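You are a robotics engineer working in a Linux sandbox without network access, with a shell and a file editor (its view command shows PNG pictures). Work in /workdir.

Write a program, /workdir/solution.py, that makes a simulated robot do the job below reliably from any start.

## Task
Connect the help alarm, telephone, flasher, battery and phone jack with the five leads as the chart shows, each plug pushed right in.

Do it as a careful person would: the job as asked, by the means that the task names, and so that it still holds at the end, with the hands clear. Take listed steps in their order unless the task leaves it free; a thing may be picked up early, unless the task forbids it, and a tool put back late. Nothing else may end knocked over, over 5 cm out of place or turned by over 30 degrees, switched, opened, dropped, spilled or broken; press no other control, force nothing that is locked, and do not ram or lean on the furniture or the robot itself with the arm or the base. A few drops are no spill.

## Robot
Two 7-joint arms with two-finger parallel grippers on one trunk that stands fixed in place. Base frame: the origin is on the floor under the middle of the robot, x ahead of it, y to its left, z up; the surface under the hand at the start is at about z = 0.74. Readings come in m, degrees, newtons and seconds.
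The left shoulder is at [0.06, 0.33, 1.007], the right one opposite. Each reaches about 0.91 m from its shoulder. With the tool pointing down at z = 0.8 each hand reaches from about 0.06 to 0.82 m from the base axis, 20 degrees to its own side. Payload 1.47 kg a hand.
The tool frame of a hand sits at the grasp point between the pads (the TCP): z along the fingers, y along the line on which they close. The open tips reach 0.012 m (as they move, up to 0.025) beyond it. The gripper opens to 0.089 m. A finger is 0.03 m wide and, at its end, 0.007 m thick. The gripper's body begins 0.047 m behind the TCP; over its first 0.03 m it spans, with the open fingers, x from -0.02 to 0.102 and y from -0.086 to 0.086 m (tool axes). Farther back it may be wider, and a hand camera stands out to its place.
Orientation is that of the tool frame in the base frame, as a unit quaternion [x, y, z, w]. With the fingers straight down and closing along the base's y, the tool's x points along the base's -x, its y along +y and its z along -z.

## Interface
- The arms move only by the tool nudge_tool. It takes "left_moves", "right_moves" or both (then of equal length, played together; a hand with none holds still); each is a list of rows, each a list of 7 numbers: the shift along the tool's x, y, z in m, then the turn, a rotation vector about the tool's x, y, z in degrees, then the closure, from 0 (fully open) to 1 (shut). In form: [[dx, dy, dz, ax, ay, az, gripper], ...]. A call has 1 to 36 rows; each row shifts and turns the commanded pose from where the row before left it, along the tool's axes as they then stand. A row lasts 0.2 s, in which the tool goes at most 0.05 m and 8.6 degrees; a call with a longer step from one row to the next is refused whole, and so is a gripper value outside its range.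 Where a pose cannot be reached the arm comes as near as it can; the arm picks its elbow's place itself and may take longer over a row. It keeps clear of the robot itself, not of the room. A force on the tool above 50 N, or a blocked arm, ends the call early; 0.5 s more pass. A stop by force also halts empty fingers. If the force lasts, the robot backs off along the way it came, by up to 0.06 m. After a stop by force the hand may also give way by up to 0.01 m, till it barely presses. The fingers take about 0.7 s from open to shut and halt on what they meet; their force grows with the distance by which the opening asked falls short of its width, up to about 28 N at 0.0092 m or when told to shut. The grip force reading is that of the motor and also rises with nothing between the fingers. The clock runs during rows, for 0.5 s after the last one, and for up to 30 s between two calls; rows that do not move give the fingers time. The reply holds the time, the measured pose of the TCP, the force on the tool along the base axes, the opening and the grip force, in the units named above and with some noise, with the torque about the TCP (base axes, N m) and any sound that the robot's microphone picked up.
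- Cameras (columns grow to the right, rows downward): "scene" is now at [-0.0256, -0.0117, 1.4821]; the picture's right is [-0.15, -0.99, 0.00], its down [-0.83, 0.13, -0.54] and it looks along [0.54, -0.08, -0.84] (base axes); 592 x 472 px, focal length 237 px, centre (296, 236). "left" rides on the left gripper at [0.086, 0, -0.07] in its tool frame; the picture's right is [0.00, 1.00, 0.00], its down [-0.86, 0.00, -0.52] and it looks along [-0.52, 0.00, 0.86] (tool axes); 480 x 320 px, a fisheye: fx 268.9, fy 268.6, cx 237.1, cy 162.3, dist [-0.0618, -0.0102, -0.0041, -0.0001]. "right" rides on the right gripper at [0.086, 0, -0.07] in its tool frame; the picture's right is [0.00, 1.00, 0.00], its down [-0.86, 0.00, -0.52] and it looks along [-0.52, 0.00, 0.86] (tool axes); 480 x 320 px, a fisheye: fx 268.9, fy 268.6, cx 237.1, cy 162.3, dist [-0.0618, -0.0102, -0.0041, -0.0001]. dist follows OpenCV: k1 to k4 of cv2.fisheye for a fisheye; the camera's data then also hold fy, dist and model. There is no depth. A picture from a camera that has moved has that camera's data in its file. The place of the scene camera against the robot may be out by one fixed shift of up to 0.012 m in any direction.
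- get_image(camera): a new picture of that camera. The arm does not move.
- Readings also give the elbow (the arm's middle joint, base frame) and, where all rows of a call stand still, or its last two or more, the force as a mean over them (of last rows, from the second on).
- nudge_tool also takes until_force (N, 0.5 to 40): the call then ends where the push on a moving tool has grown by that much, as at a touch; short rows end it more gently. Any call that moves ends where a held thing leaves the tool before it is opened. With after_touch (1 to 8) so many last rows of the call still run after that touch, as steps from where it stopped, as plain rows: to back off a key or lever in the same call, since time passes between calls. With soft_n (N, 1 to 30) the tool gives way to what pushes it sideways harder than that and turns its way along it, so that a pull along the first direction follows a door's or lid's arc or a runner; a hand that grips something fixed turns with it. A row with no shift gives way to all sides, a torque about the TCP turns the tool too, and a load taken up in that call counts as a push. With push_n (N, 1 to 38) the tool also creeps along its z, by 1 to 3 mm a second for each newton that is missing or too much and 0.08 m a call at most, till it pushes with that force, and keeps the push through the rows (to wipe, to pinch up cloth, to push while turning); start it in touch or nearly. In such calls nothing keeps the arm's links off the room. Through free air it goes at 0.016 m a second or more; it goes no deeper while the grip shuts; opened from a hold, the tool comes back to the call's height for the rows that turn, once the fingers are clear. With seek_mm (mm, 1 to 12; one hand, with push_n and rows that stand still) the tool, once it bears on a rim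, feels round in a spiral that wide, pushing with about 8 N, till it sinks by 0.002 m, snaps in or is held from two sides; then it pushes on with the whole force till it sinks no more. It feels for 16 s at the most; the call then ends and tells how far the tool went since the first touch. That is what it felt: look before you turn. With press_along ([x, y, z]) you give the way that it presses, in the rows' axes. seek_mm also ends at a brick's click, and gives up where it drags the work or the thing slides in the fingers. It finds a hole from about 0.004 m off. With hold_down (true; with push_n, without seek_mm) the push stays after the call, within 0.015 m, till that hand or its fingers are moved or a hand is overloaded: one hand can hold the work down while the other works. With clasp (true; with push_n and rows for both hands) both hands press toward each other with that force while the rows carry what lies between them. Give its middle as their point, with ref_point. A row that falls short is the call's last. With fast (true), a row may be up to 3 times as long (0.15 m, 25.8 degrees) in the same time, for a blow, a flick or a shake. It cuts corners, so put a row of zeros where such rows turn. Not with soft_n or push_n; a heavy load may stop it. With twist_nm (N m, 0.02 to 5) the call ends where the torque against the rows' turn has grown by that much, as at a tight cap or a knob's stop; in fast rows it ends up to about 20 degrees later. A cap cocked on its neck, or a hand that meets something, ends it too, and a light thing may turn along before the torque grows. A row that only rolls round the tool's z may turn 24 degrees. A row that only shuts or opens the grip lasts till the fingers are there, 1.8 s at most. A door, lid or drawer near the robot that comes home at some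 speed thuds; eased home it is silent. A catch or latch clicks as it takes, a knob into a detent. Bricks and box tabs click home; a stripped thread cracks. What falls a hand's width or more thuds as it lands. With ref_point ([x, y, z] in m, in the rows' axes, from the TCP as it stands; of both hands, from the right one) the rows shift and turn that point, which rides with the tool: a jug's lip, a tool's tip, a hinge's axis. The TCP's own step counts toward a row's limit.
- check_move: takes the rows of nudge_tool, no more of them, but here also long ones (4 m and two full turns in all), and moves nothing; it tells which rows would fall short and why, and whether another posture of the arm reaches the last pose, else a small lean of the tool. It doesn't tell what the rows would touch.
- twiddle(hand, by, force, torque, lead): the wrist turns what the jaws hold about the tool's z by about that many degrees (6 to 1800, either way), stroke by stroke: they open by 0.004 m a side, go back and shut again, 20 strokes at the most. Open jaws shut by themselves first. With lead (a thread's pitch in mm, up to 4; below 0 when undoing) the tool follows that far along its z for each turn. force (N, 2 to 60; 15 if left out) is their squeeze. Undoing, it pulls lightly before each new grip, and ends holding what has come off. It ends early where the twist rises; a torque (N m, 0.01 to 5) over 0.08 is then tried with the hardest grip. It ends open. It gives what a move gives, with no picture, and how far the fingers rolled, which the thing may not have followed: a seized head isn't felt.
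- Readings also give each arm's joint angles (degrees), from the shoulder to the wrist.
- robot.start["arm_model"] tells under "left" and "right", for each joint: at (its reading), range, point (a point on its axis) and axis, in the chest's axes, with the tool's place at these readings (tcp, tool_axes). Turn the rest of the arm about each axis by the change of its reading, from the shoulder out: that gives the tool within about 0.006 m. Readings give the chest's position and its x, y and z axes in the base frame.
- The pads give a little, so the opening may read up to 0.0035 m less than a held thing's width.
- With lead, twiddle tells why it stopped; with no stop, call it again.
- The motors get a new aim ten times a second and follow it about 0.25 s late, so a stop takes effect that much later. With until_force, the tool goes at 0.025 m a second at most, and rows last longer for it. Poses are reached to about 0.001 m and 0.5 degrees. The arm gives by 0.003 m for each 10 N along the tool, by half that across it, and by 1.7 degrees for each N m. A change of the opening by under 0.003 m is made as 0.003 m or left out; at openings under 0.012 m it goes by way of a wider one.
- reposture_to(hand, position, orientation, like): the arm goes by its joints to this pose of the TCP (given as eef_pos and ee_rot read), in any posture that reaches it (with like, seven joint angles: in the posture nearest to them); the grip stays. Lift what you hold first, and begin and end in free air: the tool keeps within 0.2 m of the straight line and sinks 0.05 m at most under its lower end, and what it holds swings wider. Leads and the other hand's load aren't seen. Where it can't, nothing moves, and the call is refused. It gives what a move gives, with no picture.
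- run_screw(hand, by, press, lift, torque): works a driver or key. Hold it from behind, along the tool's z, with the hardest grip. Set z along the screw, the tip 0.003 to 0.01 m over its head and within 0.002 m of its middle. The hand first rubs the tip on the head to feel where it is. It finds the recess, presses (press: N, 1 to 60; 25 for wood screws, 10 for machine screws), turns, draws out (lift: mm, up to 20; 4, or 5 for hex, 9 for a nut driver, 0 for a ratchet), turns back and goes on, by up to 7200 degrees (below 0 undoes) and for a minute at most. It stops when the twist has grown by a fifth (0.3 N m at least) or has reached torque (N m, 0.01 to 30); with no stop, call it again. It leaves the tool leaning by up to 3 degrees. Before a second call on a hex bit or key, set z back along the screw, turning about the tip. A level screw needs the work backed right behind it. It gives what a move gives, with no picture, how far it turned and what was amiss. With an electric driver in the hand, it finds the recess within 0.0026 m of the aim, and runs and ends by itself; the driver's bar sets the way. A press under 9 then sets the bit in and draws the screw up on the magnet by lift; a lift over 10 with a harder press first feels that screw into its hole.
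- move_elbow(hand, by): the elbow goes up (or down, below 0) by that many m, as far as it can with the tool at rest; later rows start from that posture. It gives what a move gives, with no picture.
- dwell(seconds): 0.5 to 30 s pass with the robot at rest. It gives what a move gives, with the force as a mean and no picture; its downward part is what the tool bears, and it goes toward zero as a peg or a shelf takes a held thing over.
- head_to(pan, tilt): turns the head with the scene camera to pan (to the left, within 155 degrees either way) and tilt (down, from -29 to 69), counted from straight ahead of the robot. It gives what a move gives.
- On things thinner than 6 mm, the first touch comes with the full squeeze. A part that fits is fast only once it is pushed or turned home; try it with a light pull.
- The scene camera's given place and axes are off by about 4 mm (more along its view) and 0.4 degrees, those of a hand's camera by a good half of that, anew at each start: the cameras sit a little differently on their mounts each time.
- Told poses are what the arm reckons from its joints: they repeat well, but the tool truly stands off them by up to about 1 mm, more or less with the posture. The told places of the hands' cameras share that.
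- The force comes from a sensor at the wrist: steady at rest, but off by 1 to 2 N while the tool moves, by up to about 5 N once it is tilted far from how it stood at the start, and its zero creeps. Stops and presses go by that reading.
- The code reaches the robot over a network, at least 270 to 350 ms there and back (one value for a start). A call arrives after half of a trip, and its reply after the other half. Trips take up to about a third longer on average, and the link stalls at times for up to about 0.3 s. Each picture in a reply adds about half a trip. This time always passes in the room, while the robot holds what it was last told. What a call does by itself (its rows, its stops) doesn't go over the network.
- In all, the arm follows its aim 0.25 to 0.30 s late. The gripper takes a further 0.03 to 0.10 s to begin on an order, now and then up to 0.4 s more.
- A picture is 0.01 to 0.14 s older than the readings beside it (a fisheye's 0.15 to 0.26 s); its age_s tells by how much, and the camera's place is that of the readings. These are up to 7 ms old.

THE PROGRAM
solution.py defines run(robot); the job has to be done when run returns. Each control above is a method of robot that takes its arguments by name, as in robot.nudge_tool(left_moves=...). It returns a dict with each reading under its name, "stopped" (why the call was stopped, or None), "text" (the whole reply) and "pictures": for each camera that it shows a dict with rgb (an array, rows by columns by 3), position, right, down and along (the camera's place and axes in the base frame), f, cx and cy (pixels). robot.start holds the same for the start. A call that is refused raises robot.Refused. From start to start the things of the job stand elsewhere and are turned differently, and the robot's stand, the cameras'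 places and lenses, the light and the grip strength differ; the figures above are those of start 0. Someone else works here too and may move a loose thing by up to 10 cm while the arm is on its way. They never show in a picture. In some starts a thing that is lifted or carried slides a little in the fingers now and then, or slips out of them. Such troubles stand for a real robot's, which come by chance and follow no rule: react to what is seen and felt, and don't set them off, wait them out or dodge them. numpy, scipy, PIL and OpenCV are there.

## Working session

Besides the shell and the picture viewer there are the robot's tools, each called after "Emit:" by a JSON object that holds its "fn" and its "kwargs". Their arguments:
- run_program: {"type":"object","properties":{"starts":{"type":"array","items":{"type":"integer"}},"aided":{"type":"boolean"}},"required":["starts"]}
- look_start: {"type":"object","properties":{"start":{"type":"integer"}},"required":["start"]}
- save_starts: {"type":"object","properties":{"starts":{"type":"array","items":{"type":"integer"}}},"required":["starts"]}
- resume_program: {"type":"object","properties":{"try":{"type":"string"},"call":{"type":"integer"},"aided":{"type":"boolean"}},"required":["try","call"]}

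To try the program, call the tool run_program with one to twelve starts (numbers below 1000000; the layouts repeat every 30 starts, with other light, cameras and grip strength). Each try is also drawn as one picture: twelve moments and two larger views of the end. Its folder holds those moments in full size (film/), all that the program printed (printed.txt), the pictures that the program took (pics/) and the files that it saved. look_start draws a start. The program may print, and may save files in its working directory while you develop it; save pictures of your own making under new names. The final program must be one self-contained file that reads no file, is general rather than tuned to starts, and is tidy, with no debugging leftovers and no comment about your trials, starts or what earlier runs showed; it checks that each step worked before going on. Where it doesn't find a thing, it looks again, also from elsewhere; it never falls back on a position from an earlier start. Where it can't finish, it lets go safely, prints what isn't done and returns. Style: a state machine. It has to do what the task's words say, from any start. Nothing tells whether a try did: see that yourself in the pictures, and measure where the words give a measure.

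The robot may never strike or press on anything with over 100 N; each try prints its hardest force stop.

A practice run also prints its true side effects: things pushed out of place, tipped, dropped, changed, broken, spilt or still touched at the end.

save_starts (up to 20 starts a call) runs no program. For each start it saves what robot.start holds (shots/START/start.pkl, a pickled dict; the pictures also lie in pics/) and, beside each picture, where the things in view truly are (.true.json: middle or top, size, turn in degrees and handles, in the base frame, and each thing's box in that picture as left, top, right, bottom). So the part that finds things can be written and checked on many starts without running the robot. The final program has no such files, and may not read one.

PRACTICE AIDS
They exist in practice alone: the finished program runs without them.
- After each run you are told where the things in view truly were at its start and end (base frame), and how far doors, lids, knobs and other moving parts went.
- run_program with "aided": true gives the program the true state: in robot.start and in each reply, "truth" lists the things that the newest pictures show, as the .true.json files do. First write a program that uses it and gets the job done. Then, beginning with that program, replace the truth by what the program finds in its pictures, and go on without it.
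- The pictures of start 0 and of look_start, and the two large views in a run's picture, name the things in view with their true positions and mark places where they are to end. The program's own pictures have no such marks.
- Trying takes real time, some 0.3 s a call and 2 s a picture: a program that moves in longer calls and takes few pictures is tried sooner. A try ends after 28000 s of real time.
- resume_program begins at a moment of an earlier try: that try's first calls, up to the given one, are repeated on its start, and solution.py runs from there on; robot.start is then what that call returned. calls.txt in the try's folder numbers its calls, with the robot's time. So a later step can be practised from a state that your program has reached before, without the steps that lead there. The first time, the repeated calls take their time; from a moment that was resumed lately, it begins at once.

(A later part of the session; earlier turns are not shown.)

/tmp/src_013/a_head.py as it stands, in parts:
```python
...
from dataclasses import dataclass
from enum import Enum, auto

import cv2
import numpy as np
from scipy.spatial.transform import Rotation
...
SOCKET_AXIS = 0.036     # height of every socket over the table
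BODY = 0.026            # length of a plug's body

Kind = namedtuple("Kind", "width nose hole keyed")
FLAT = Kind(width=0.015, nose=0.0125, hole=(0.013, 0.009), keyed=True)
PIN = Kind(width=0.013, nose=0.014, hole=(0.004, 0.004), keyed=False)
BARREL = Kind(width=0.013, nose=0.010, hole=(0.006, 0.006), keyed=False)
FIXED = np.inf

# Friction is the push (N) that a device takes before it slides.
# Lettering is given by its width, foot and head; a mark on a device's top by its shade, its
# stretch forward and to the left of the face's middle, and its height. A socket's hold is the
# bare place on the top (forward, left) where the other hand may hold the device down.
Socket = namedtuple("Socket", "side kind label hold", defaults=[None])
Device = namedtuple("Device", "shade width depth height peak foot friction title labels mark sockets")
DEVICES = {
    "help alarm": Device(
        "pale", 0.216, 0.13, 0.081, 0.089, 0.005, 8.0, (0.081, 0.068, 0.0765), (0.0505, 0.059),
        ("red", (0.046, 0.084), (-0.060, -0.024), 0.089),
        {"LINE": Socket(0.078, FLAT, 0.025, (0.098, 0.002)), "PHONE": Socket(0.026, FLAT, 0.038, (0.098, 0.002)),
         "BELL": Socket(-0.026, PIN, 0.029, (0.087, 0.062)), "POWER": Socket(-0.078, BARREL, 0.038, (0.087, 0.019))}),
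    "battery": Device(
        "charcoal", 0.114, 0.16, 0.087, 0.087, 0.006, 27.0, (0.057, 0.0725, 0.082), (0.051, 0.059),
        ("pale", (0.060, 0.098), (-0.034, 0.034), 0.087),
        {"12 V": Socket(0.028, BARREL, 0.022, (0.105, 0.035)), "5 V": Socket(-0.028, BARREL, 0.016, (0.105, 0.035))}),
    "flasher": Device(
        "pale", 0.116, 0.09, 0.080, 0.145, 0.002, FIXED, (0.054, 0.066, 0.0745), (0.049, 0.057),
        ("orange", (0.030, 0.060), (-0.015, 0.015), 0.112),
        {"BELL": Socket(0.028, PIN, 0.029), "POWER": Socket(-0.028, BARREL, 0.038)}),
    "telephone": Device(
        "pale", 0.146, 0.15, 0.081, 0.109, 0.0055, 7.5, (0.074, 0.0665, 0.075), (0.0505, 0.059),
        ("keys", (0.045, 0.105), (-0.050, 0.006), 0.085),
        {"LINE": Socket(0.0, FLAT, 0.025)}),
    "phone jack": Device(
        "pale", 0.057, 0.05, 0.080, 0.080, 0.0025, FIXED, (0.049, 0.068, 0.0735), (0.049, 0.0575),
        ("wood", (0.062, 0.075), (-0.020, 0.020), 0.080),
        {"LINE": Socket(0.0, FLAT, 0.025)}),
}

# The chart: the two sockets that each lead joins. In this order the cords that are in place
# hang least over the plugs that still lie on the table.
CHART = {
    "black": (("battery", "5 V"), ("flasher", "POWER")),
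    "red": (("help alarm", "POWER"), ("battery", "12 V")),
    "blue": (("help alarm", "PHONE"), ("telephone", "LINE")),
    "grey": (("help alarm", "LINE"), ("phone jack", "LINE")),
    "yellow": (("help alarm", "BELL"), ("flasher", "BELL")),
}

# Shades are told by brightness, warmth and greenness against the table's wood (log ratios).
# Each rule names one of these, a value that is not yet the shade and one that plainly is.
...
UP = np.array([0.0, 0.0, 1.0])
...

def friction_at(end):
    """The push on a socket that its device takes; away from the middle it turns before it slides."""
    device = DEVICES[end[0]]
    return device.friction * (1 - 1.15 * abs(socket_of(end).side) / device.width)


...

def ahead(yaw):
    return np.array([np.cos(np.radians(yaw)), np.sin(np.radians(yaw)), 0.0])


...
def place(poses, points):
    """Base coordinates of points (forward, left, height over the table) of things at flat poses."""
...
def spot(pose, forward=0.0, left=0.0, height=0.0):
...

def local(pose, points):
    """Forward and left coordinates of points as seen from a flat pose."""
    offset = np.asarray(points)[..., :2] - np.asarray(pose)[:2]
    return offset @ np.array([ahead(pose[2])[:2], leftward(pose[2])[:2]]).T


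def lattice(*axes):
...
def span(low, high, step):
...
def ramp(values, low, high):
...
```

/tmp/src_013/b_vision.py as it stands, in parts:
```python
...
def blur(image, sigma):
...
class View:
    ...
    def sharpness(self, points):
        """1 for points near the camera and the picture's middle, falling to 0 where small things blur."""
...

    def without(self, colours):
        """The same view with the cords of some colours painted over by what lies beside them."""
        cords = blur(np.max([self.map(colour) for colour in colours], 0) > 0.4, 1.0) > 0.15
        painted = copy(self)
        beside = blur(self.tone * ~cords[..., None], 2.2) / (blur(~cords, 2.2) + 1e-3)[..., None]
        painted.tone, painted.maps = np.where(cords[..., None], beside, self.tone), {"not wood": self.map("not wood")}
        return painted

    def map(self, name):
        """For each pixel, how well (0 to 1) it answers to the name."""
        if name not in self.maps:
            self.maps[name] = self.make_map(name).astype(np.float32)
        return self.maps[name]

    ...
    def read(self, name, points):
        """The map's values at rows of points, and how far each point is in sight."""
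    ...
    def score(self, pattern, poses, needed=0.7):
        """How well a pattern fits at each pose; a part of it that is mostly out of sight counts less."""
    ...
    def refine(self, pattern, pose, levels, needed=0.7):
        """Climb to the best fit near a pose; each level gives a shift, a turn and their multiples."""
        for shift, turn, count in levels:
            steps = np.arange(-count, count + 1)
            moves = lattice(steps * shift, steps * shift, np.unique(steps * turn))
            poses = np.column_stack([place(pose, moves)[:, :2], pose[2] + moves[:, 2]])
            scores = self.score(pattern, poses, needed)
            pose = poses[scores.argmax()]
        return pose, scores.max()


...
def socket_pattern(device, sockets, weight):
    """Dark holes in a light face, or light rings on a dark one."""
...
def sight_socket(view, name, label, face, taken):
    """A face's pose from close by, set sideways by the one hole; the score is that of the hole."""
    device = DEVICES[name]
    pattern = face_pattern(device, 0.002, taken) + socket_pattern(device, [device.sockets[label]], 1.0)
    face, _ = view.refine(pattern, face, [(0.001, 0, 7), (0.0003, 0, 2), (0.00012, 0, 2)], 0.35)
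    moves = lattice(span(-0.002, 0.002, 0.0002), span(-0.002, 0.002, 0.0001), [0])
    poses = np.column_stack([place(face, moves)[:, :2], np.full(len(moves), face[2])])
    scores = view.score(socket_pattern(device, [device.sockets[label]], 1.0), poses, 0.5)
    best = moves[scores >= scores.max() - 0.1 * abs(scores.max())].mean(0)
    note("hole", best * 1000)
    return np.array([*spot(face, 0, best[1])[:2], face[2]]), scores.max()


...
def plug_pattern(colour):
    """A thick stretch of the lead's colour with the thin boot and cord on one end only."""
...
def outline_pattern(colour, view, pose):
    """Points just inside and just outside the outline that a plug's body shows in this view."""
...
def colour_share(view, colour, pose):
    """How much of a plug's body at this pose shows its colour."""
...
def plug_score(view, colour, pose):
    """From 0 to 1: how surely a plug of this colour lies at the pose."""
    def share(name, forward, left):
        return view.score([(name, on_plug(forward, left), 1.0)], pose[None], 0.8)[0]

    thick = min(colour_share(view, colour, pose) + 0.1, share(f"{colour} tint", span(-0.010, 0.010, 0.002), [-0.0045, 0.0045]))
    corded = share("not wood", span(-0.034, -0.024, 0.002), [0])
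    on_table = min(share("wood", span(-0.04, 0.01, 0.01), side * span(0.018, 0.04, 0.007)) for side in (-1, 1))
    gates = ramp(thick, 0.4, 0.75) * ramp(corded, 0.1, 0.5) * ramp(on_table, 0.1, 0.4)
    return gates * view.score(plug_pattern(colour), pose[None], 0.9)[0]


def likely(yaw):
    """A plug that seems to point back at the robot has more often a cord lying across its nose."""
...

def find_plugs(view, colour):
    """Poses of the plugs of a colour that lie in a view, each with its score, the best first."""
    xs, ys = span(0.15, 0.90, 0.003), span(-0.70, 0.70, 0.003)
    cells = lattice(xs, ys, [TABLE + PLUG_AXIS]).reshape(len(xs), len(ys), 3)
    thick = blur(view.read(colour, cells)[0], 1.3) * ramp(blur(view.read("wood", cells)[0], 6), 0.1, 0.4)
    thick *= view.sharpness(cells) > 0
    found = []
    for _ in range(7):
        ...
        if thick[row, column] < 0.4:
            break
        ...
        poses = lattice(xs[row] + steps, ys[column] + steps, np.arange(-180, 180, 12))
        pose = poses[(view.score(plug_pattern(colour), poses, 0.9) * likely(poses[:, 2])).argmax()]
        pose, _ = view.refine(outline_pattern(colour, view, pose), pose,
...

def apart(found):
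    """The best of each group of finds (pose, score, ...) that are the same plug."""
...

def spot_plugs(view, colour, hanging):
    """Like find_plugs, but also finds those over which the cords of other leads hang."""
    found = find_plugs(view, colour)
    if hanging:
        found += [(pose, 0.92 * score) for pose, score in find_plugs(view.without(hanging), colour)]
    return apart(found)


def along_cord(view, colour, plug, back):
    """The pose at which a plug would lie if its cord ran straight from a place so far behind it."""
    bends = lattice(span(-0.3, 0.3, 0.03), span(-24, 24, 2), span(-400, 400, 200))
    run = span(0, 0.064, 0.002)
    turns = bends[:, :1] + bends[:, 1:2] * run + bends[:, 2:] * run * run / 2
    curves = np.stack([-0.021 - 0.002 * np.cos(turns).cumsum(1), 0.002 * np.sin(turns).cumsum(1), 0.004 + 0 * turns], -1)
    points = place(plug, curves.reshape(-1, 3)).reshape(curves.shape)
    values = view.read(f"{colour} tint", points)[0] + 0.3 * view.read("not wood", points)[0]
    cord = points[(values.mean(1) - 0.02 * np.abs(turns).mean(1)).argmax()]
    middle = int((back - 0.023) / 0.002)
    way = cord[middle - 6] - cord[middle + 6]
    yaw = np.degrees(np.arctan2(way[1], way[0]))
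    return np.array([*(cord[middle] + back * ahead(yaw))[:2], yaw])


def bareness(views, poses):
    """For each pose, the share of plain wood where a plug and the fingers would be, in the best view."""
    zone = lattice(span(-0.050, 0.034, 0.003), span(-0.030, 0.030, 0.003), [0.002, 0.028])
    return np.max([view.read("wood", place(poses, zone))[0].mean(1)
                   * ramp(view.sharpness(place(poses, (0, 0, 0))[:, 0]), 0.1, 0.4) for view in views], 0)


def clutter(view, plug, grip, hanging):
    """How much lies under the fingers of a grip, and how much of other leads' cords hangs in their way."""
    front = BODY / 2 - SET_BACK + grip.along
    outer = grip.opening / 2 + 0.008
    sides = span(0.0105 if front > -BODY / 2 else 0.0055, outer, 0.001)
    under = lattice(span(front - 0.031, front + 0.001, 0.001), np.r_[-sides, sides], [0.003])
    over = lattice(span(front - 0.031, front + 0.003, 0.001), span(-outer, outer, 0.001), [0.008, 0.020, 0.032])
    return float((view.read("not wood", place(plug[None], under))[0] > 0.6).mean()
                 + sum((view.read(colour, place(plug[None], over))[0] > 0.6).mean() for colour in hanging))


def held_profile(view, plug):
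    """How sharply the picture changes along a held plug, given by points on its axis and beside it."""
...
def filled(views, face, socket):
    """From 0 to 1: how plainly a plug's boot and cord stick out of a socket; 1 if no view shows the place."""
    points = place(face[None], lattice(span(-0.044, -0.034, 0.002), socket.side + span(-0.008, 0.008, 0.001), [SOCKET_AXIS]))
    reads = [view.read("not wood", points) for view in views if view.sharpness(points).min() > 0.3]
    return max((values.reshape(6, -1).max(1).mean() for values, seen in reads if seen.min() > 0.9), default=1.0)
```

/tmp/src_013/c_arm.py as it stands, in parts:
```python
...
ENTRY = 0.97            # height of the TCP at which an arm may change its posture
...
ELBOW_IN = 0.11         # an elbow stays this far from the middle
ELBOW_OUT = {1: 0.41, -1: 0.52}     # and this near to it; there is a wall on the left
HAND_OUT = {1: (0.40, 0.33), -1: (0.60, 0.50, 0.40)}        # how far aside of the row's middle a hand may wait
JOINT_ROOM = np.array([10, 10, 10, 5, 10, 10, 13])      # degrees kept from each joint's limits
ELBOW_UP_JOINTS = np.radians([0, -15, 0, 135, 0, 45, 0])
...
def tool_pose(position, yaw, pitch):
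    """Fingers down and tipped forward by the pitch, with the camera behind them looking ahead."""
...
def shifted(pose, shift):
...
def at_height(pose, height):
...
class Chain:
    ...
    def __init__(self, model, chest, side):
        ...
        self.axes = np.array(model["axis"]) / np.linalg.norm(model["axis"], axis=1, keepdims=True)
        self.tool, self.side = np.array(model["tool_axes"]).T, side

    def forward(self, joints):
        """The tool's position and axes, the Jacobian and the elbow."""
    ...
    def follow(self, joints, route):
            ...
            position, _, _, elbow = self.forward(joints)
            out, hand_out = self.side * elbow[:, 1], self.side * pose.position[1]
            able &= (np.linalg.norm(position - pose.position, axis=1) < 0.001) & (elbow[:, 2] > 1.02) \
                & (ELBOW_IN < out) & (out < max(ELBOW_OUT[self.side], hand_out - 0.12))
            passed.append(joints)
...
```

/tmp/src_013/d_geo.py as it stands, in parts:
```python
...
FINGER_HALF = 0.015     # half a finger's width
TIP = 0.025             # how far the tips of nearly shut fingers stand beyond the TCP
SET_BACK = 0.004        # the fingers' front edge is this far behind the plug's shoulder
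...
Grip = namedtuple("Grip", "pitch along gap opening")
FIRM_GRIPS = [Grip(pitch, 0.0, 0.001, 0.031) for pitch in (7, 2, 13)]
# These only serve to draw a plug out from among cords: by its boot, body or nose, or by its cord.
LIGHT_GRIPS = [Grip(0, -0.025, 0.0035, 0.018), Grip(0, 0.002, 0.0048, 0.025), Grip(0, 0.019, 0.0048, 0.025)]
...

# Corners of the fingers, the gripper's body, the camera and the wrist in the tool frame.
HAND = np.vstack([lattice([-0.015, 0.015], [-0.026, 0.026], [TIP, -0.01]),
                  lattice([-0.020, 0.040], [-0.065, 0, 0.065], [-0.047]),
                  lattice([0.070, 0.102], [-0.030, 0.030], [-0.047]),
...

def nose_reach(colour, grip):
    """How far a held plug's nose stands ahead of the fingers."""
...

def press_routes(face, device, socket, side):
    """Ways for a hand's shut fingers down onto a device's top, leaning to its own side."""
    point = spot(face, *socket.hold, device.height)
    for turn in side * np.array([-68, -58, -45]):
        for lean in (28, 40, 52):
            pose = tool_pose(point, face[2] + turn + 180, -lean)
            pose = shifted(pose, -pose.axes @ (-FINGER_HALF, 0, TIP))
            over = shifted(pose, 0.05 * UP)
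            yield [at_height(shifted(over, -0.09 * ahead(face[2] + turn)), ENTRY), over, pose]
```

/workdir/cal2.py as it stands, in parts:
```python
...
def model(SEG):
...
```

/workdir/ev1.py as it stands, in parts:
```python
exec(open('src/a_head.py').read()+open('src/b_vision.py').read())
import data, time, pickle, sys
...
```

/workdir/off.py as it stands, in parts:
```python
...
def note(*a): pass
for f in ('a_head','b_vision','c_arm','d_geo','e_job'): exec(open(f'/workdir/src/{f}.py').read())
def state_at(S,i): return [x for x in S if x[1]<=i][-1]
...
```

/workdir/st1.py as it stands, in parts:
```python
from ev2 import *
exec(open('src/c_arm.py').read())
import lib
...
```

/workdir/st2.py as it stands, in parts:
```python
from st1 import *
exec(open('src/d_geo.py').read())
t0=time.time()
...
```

```bash
cd /workdir; python3 - <<'E'
import re
def sub(f,a,b):
    s=open(f).read(); assert s.count(a)==1,(f,a,s.count(a)); open(f,'w').write(s.replace(a,b))
def cut(f,a,b,new):
    s=open(f).read(); i=s.index(a); j=s.index(b,i) if b else len(s); open(f,'w').write(s[:i]+new+s[j:])
A='src/a_head.py'
sub(A,"from enum import Enum, auto\n","from enum import Enum, auto\nfrom functools import lru_cache\nfrom itertools import islice\n")
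cut(A,"# Friction is the push","# Shades are told",'''# Friction is the push (N) that a device takes before it slides.
# Lettering is given by its width, foot and head; a mark on a device's top by its shade, its
# stretch forward and to the left of the face's middle, and its height. Holds are bare places
# on the top (forward, left), away from all controls, where a hand may hold the device down.
Socket = namedtuple("Socket", "side kind label")
Device = namedtuple("Device", "shade width depth height peak foot friction title labels mark sockets holds",
                    defaults=[()])
DEVICES = {
    "help alarm": Device(
        "pale", 0.216, 0.13, 0.081, 0.089, 0.005, 6.0, (0.081, 0.068, 0.0765), (0.0505, 0.059),
        ("red", (0.046, 0.084), (-0.060, -0.024), 0.089),
        {"LINE": Socket(0.078, FLAT, 0.025), "PHONE": Socket(0.026, FLAT, 0.038),
         "BELL": Socket(-0.026, PIN, 0.029), "POWER": Socket(-0.078, BARREL, 0.038)},
        [(0.102, -0.084), (0.098, 0.004), (0.095, 0.045), (0.095, 0.084)]),
    "battery": Device(
        "charcoal", 0.114, 0.16, 0.087, 0.087, 0.006, 19.0, (0.057, 0.0725, 0.082), (0.051, 0.059),
        ("pale", (0.060, 0.098), (-0.034, 0.034), 0.087),
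        {"12 V": Socket(0.028, BARREL, 0.022), "5 V": Socket(-0.028, BARREL, 0.016)},
        [(0.105, -0.020), (0.105, 0.020)]),
    "flasher": Device(
        "pale", 0.116, 0.09, 0.080, 0.145, 0.002, FIXED, (0.054, 0.066, 0.0745), (0.049, 0.057),
        ("orange", (0.030, 0.060), (-0.015, 0.015), 0.112),
        {"BELL": Socket(0.028, PIN, 0.029), "POWER": Socket(-0.028, BARREL, 0.038)}),
    "telephone": Device(
        "pale", 0.146, 0.15, 0.081, 0.109, 0.0055, 7.5, (0.074, 0.0665, 0.075), (0.0505, 0.059),
        ("keys", (0.045, 0.105), (-0.050, 0.006), 0.085),
        {"LINE": Socket(0.0, FLAT, 0.025)}),
    "phone jack": Device(
        "pale", 0.057, 0.05, 0.080, 0.080, 0.0025, FIXED, (0.049, 0.068, 0.0735), (0.049, 0.0575),
        ("wood", (0.062, 0.075), (-0.020, 0.020), 0.080),
        {"LINE": Socket(0.0, FLAT, 0.025)}),
}

# The chart: the two sockets (its ends) that each lead joins.
CHART = {
    "grey": (("phone jack", "LINE"), ("help alarm", "LINE")),
    "blue": (("help alarm", "PHONE"), ("telephone", "LINE")),
    "yellow": (("help alarm", "BELL"), ("flasher", "BELL")),
    "red": (("battery", "12 V"), ("help alarm", "POWER")),
    "black": (("battery", "5 V"), ("flasher", "POWER")),
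}

''')
sub(A,"BODY = 0.026            # length of a plug's body\n","BODY = 0.026            # length of a plug's body\nBOOT = 0.023            # from a plug's middle back to where its cord begins\nCORD = 0.41             # length of a lead's cord\n")
cut(A,"def friction_at","def ahead",'''def far_end(colour, end):
    return CHART[colour][1 - CHART[colour].index(end)]


''')

B='src/b_vision.py'
cut(B,"    def without(self","    def map(self",'''    def without(self, colours):
        """The same view with the cords of some colours painted over by what lies beside them."""
        cords = blur(np.max([0 * self.seen, *map(self.map, colours)], 0) > 0.4, 1.0) > 0.15
        paint = ~cords * self.seen
        beside = blur(self.tone * paint[..., None], 2.2) / (blur(paint, 2.2) + 1e-3)[..., None]
        painted = copy(self)
        painted.tone, painted.maps = np.where(cords[..., None], beside, self.tone), {"not wood": self.map("not wood")}
        return painted

''')
sub(B,'''    thick = min(colour_share(view, colour, pose) + 0.1, share(f"{colour} tint", span(-0.010, 0.010, 0.002), [-0.0045, 0.0045]))
''','''    flanks = share(f"{colour} tint", span(-0.010, 0.010, 0.002), [-0.0045, 0.0045])
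    thick = min(colour_share(view, colour, pose) + 0.1, flanks)
''')
sub(B,'''def find_plugs(view, colour):''','''def fit_outline(view, colour, pose):
    """The exact pose of a plug that is known to within a few millimetres."""
    levels = [(0.0012, 3, 3), (0.0005, 1.2, 2), (0.0002, 0.5, 2)]
    return view.refine(outline_pattern(colour, view, pose), pose, levels)[0]


def find_plugs(view, colour):''')
cut(B,"        pose = poses[(view.score(plug_pattern","def apart",'''        scores = view.score(plug_pattern(colour), poses, 0.9) * likely(poses[:, 2])
        pose = fit_outline(view, colour, poses[scores.argmax()])
        trust = likely(pose[2]) * (0.8 + 0.2 * view.sharpness(spot(pose)))
        found.append((pose, trust * plug_score(view, colour, pose)))
    return apart(found)


''')
cut(B,"def spot_plugs","def bareness",'''def spot_plugs(view, colour, hanging):
    """Like find_plugs, but also finds those over which the cords of other leads hang."""
    covered = find_plugs(view.without(hanging), colour) if hanging else []
    return apart(find_plugs(view, colour)
                 + [(pose, 0.92 * score) for pose, score in covered if colour_share(view, colour, pose) > 0.3])


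def sight_plug(view, colour, plug):
    """The pose of a plug that lies between the open fingers, and how plain its outline is (0 to 1)."""
    poses = around(plug, lattice(span(-0.014, 0.014, 0.0005), span(-0.006, 0.006, 0.0005), span(-12, 12, 3)))
    scores = view.score(outline_pattern(colour, view, plug), poses)
    return poses[scores > scores.max() - 0.01].mean(0), scores.max()


def follow_cord(view, colour, plug):
    """Flat poses along the cord behind a plug, 4 mm apart, and how much of its colour each shows."""
    tracks, shown, scores = np.array([[[*spot(plug, -BOOT)[:2], plug[2]]]]), np.ones((1, 1)), np.zeros(1)
    turns = np.array([-10, -5, 0, 5, 10])
    for _ in range(24):
        places = place(tracks[:, -1], [0.003 * UP - 0.004 * ahead(turn) for turn in turns])
        tint = view.read(f"{colour} tint", places)[0]
        gains = scores[:, None] + tint + 0.3 * view.read("not wood", places)[0] - 0.002 * turns ** 2
        kept, turn = np.unravel_index(np.argsort(-gains, axis=None)[:300], gains.shape)
        steps = np.column_stack([places[kept, turn, :2], tracks[kept, -1, 2] + turns[turn]])
        tracks, scores = np.hstack([tracks[kept], steps[:, None]]), gains[kept, turn]
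        shown = np.column_stack([shown[kept], tint[kept, turn]])
    return tracks[0], shown[0]


''')
cut(B,"def clutter","def held_profile",'''def clutter(view, plug, grip, hanging):
    """How many square millimetres of other things lie under the fingers of a grip or hang in their way."""
    front, outer = BODY / 2 - SET_BACK + grip.along, grip.opening / 2 + 0.008
    zone = lattice(span(front - 0.031, front + 0.002, 0.001), span(-outer, outer, 0.001), [0.003])
    own = np.interp(zone[:, 0], [-0.026, -0.017, -0.015, 0.021, 0.023], [0.0055, 0.007, 0.0105, 0.0105, 0])
    over = (zone + lattice([0], [0], [0.005, 0.017, 0.029])[:, None]).reshape(-1, 3)
    under = view.read("not wood", place(plug[None], zone[np.abs(zone[:, 1]) >= own]))[0] > 0.6
    return under.sum() + sum((view.read(colour, place(plug[None], over))[0] > 0.6).sum() for colour in hanging) / 5


''')
sub(B,'''            moves = lattice(steps * shift, steps * shift, np.unique(steps * turn))
            poses = np.column_stack([place(pose, moves)[:, :2], pose[2] + moves[:, 2]])
''','''            poses = around(pose, lattice(steps * shift, steps * shift, np.unique(steps * turn)))
''')
sub(B,'''    poses = np.column_stack([place(face, moves)[:, :2], np.full(len(moves), face[2])])
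    scores = view.score(socket_pattern(device, [device.sockets[label]], 1.0), poses, 0.5)
''','''    scores = view.score(socket_pattern(device, [device.sockets[label]], 1.0), around(face, moves), 0.5)
''')
sub(B,'''    points = place(face[None], lattice(span(-0.044, -0.034, 0.002), socket.side + span(-0.008, 0.008, 0.001), [SOCKET_AXIS]))
''','''    sides = socket.side + span(-0.008, 0.008, 0.001)
    points = place(face[None], lattice(span(-0.044, -0.034, 0.002), sides, [SOCKET_AXIS]))
''')
sub(A,"def local(pose",'''def around(pose, moves):
    """The flat poses that are so far forward, to the left and turned from one."""
    return np.column_stack([place(pose, moves)[:, :2], pose[2] + moves[:, 2]])


def local(pose''')

C='src/c_arm.py'
cut(C,"ELBOW_OUT = ","JOINT_ROOM",'''ELBOW_OUT = 0.62        # and this near to it
ELBOW_LEFT = 0.52       # nor does it go further left of the row's middle; there is a wall
HAND_OUT = {1: (0.46, 0.40, 0.33), -1: (0.60, 0.50, 0.40)}      # how far aside of that middle a hand may wait
''')
sub(C,'''        self.tool, self.side = np.array(model["tool_axes"]).T, side
''','''        self.tool, self.side = np.array(model["tool_axes"]).T, side
        self.row = np.array([0.0, -0.11, 0.0])      # until the row is found, the wall is taken to be near
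''')
sub(C,'''            out, hand_out = self.side * elbow[:, 1], self.side * pose.position[1]
''','''            out = self.side * elbow[:, 1]
''')
sub(C,"(out < max(ELBOW_OUT[self.side], hand_out - 0.12))","(out < ELBOW_OUT) & (local(self.row, elbow)[:, 1] < ELBOW_LEFT)")

D='src/d_geo.py'
cut(D,"# These only serve","# Corners of",'''# These only serve to draw a plug out to a better place: by its boot or by its cord.
BOOT_GRIP = Grip(0, -0.025, 0.0035, 0.018)
CORD_GRIPS = [Grip(0, along, 0.0008, 0.018) for along in (-0.036, -0.048, -0.060, -0.072, -0.088)]
# Where a cord is in the way of a firm grip, the fingers come down so far forward of the plug's
# body and so far open, and shove the cord off on their way to it.
LANDINGS = [(along / 1000, 0.031) for along in (0, 7, -7, 13, 19, 26, -14, 34, 44, -20)] \\
    + [(0.038, 0.019), (0.054, 0.0)]

''')
sub(D,"[-0.065, 0, 0.065]","[-0.056, 0, 0.056]")
sub(D,'''def nose_reach(''','''def landings(grip):
    """The grips with which the fingers may come down; going forward, their tips have to be level."""
    return [Grip(grip.pitch if along >= 0 else 0, along, grip.gap, opening) for along, opening in LANDINGS]


def light_holds(view, colour, plug):
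    """Grips on a plug's boot and cord, each with the pose that the plug would have on a straight cord."""
    cord, shown = follow_cord(view, colour, plug)
    holds = [(plug, BOOT_GRIP)]
    for grip in CORD_GRIPS:
        back = FINGER_HALF + SET_BACK - BODY / 2 - grip.along
        middle = round((back - BOOT) / 0.004)
        piece = slice(middle - 3, middle + 4)
        if shown[piece].mean() > 0.35:
            pinched = cord[piece].mean(0)
            holds.append((np.array([*spot(pinched, back)[:2], pinched[2]]), grip))
    return holds


def nose_reach(''')
cut(D,"def press_routes",None,'''def press_routes(face, device, socket, side):
    """Ways for a hand's shut fingers down onto a device's top behind a socket, from the hand's own side."""
    holds = [hold for hold in device.holds if side * (hold[1] - socket.side) > -0.025]
    for hold in sorted(holds, key=lambda hold: abs(hold[1] - socket.side - 0.01 * side))[:2]:
        for turn, lean in lattice(side * np.array([-68, -58, -45]), [28, 40, 52]):
            pose = tool_pose(spot(face, *hold, device.height), face[2] + turn + 180, -lean)
            pose = shifted(pose, -pose.axes @ (-FINGER_HALF, 0, TIP))
            over = shifted(pose, 0.05 * UP)
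            yield [at_height(shifted(over, -0.09 * ahead(face[2] + turn)), ENTRY), over, pose]


# --------------------------------------------------------------------------- the order of the plugs

# A loose plug, the end of its lead at which it belongs, and its pose when it is seated there.
Loose = namedtuple("Loose", "colour end plug seat")


def cord_between(first, second):
    """Roughly how a stiff cord lies between plugs at two poses."""
    part, bow = np.linspace(0, 1, 40)[:, None, None], span(0, 0.3, 0.01)[:, None]
    curves = (1 - part) ** 2 * ((1 + 2 * part) * spot(first, -BOOT) - 3 * part * bow * ahead(first[2])) \\
        + part ** 2 * ((3 - 2 * part) * spot(second, -BOOT) - 3 * (1 - part) * bow * ahead(second[2]))
    return curves[:, np.abs(np.linalg.norm(np.diff(curves, axis=0), axis=2).sum(0) - CORD).argmin()]


def hindrance(moved, mate, lying, row):
    """How much the cord from a moved plug to its mate comes over or across each plug that is left lying."""
    cord, harm = cord_between(moved.seat, mate), []
    for other in lying:
        own = other.colour == moved.colour
        gap = np.linalg.norm((cord[:16] if own else cord) - spot(other.plug, -0.008), axis=1).min()
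        start, goal, between = local(row, [moved.plug, moved.seat, other.plug])[:, 1]
        harm.append(ramp(gap, 0.045, 0.02) + ((start - between) * (goal - between) < 0) * (1.2 if own else 0.3))
    return harm


def hindrances(lying, far_seats, row):
    """For each loose plug, the least that cords get in the way of the others if it goes first."""
    mates = [next((k for k, other in enumerate(lying) if other.colour == one.colour and other is not one), None)
             for one in lying]
    harm = [[hindrance(one, pose, lying, row) for pose in (seat, seat if mate is None else lying[mate].plug)]
            for one, seat, mate in zip(lying, far_seats, mates)]

    @lru_cache(None)
    def least(first, rest):
        now = sum(harm[first][mates[first] in rest][k] for k in rest)
        return now + 0.95 * min((least(k, rest - {k}) for k in rest), default=0)

    return [least(k, frozenset(range(len(lying))) - {k}) for k in range(len(lying))]
''')
E
cat > ed.py <<'E'
def sub(f,a,b):
    s=open(f).read(); assert s.count(a)==1,(f,a,s.count(a)); open(f,'w').write(s.replace(a,b))
def cut(f,a,b,new):
    s=open(f).read(); assert s.count(a)==1,(f,a,s.count(a)); i=s.index(a); j=s.index(b,i) if b else len(s); open(f,'w').write(s[:i]+new+s[j:])
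A,B,C,D,E,Z=['/workdir/src/'+x+'.py' for x in ('a_head','b_vision','c_arm','d_geo','e_job','z_debug')]
E
```

```text
(no output)
```

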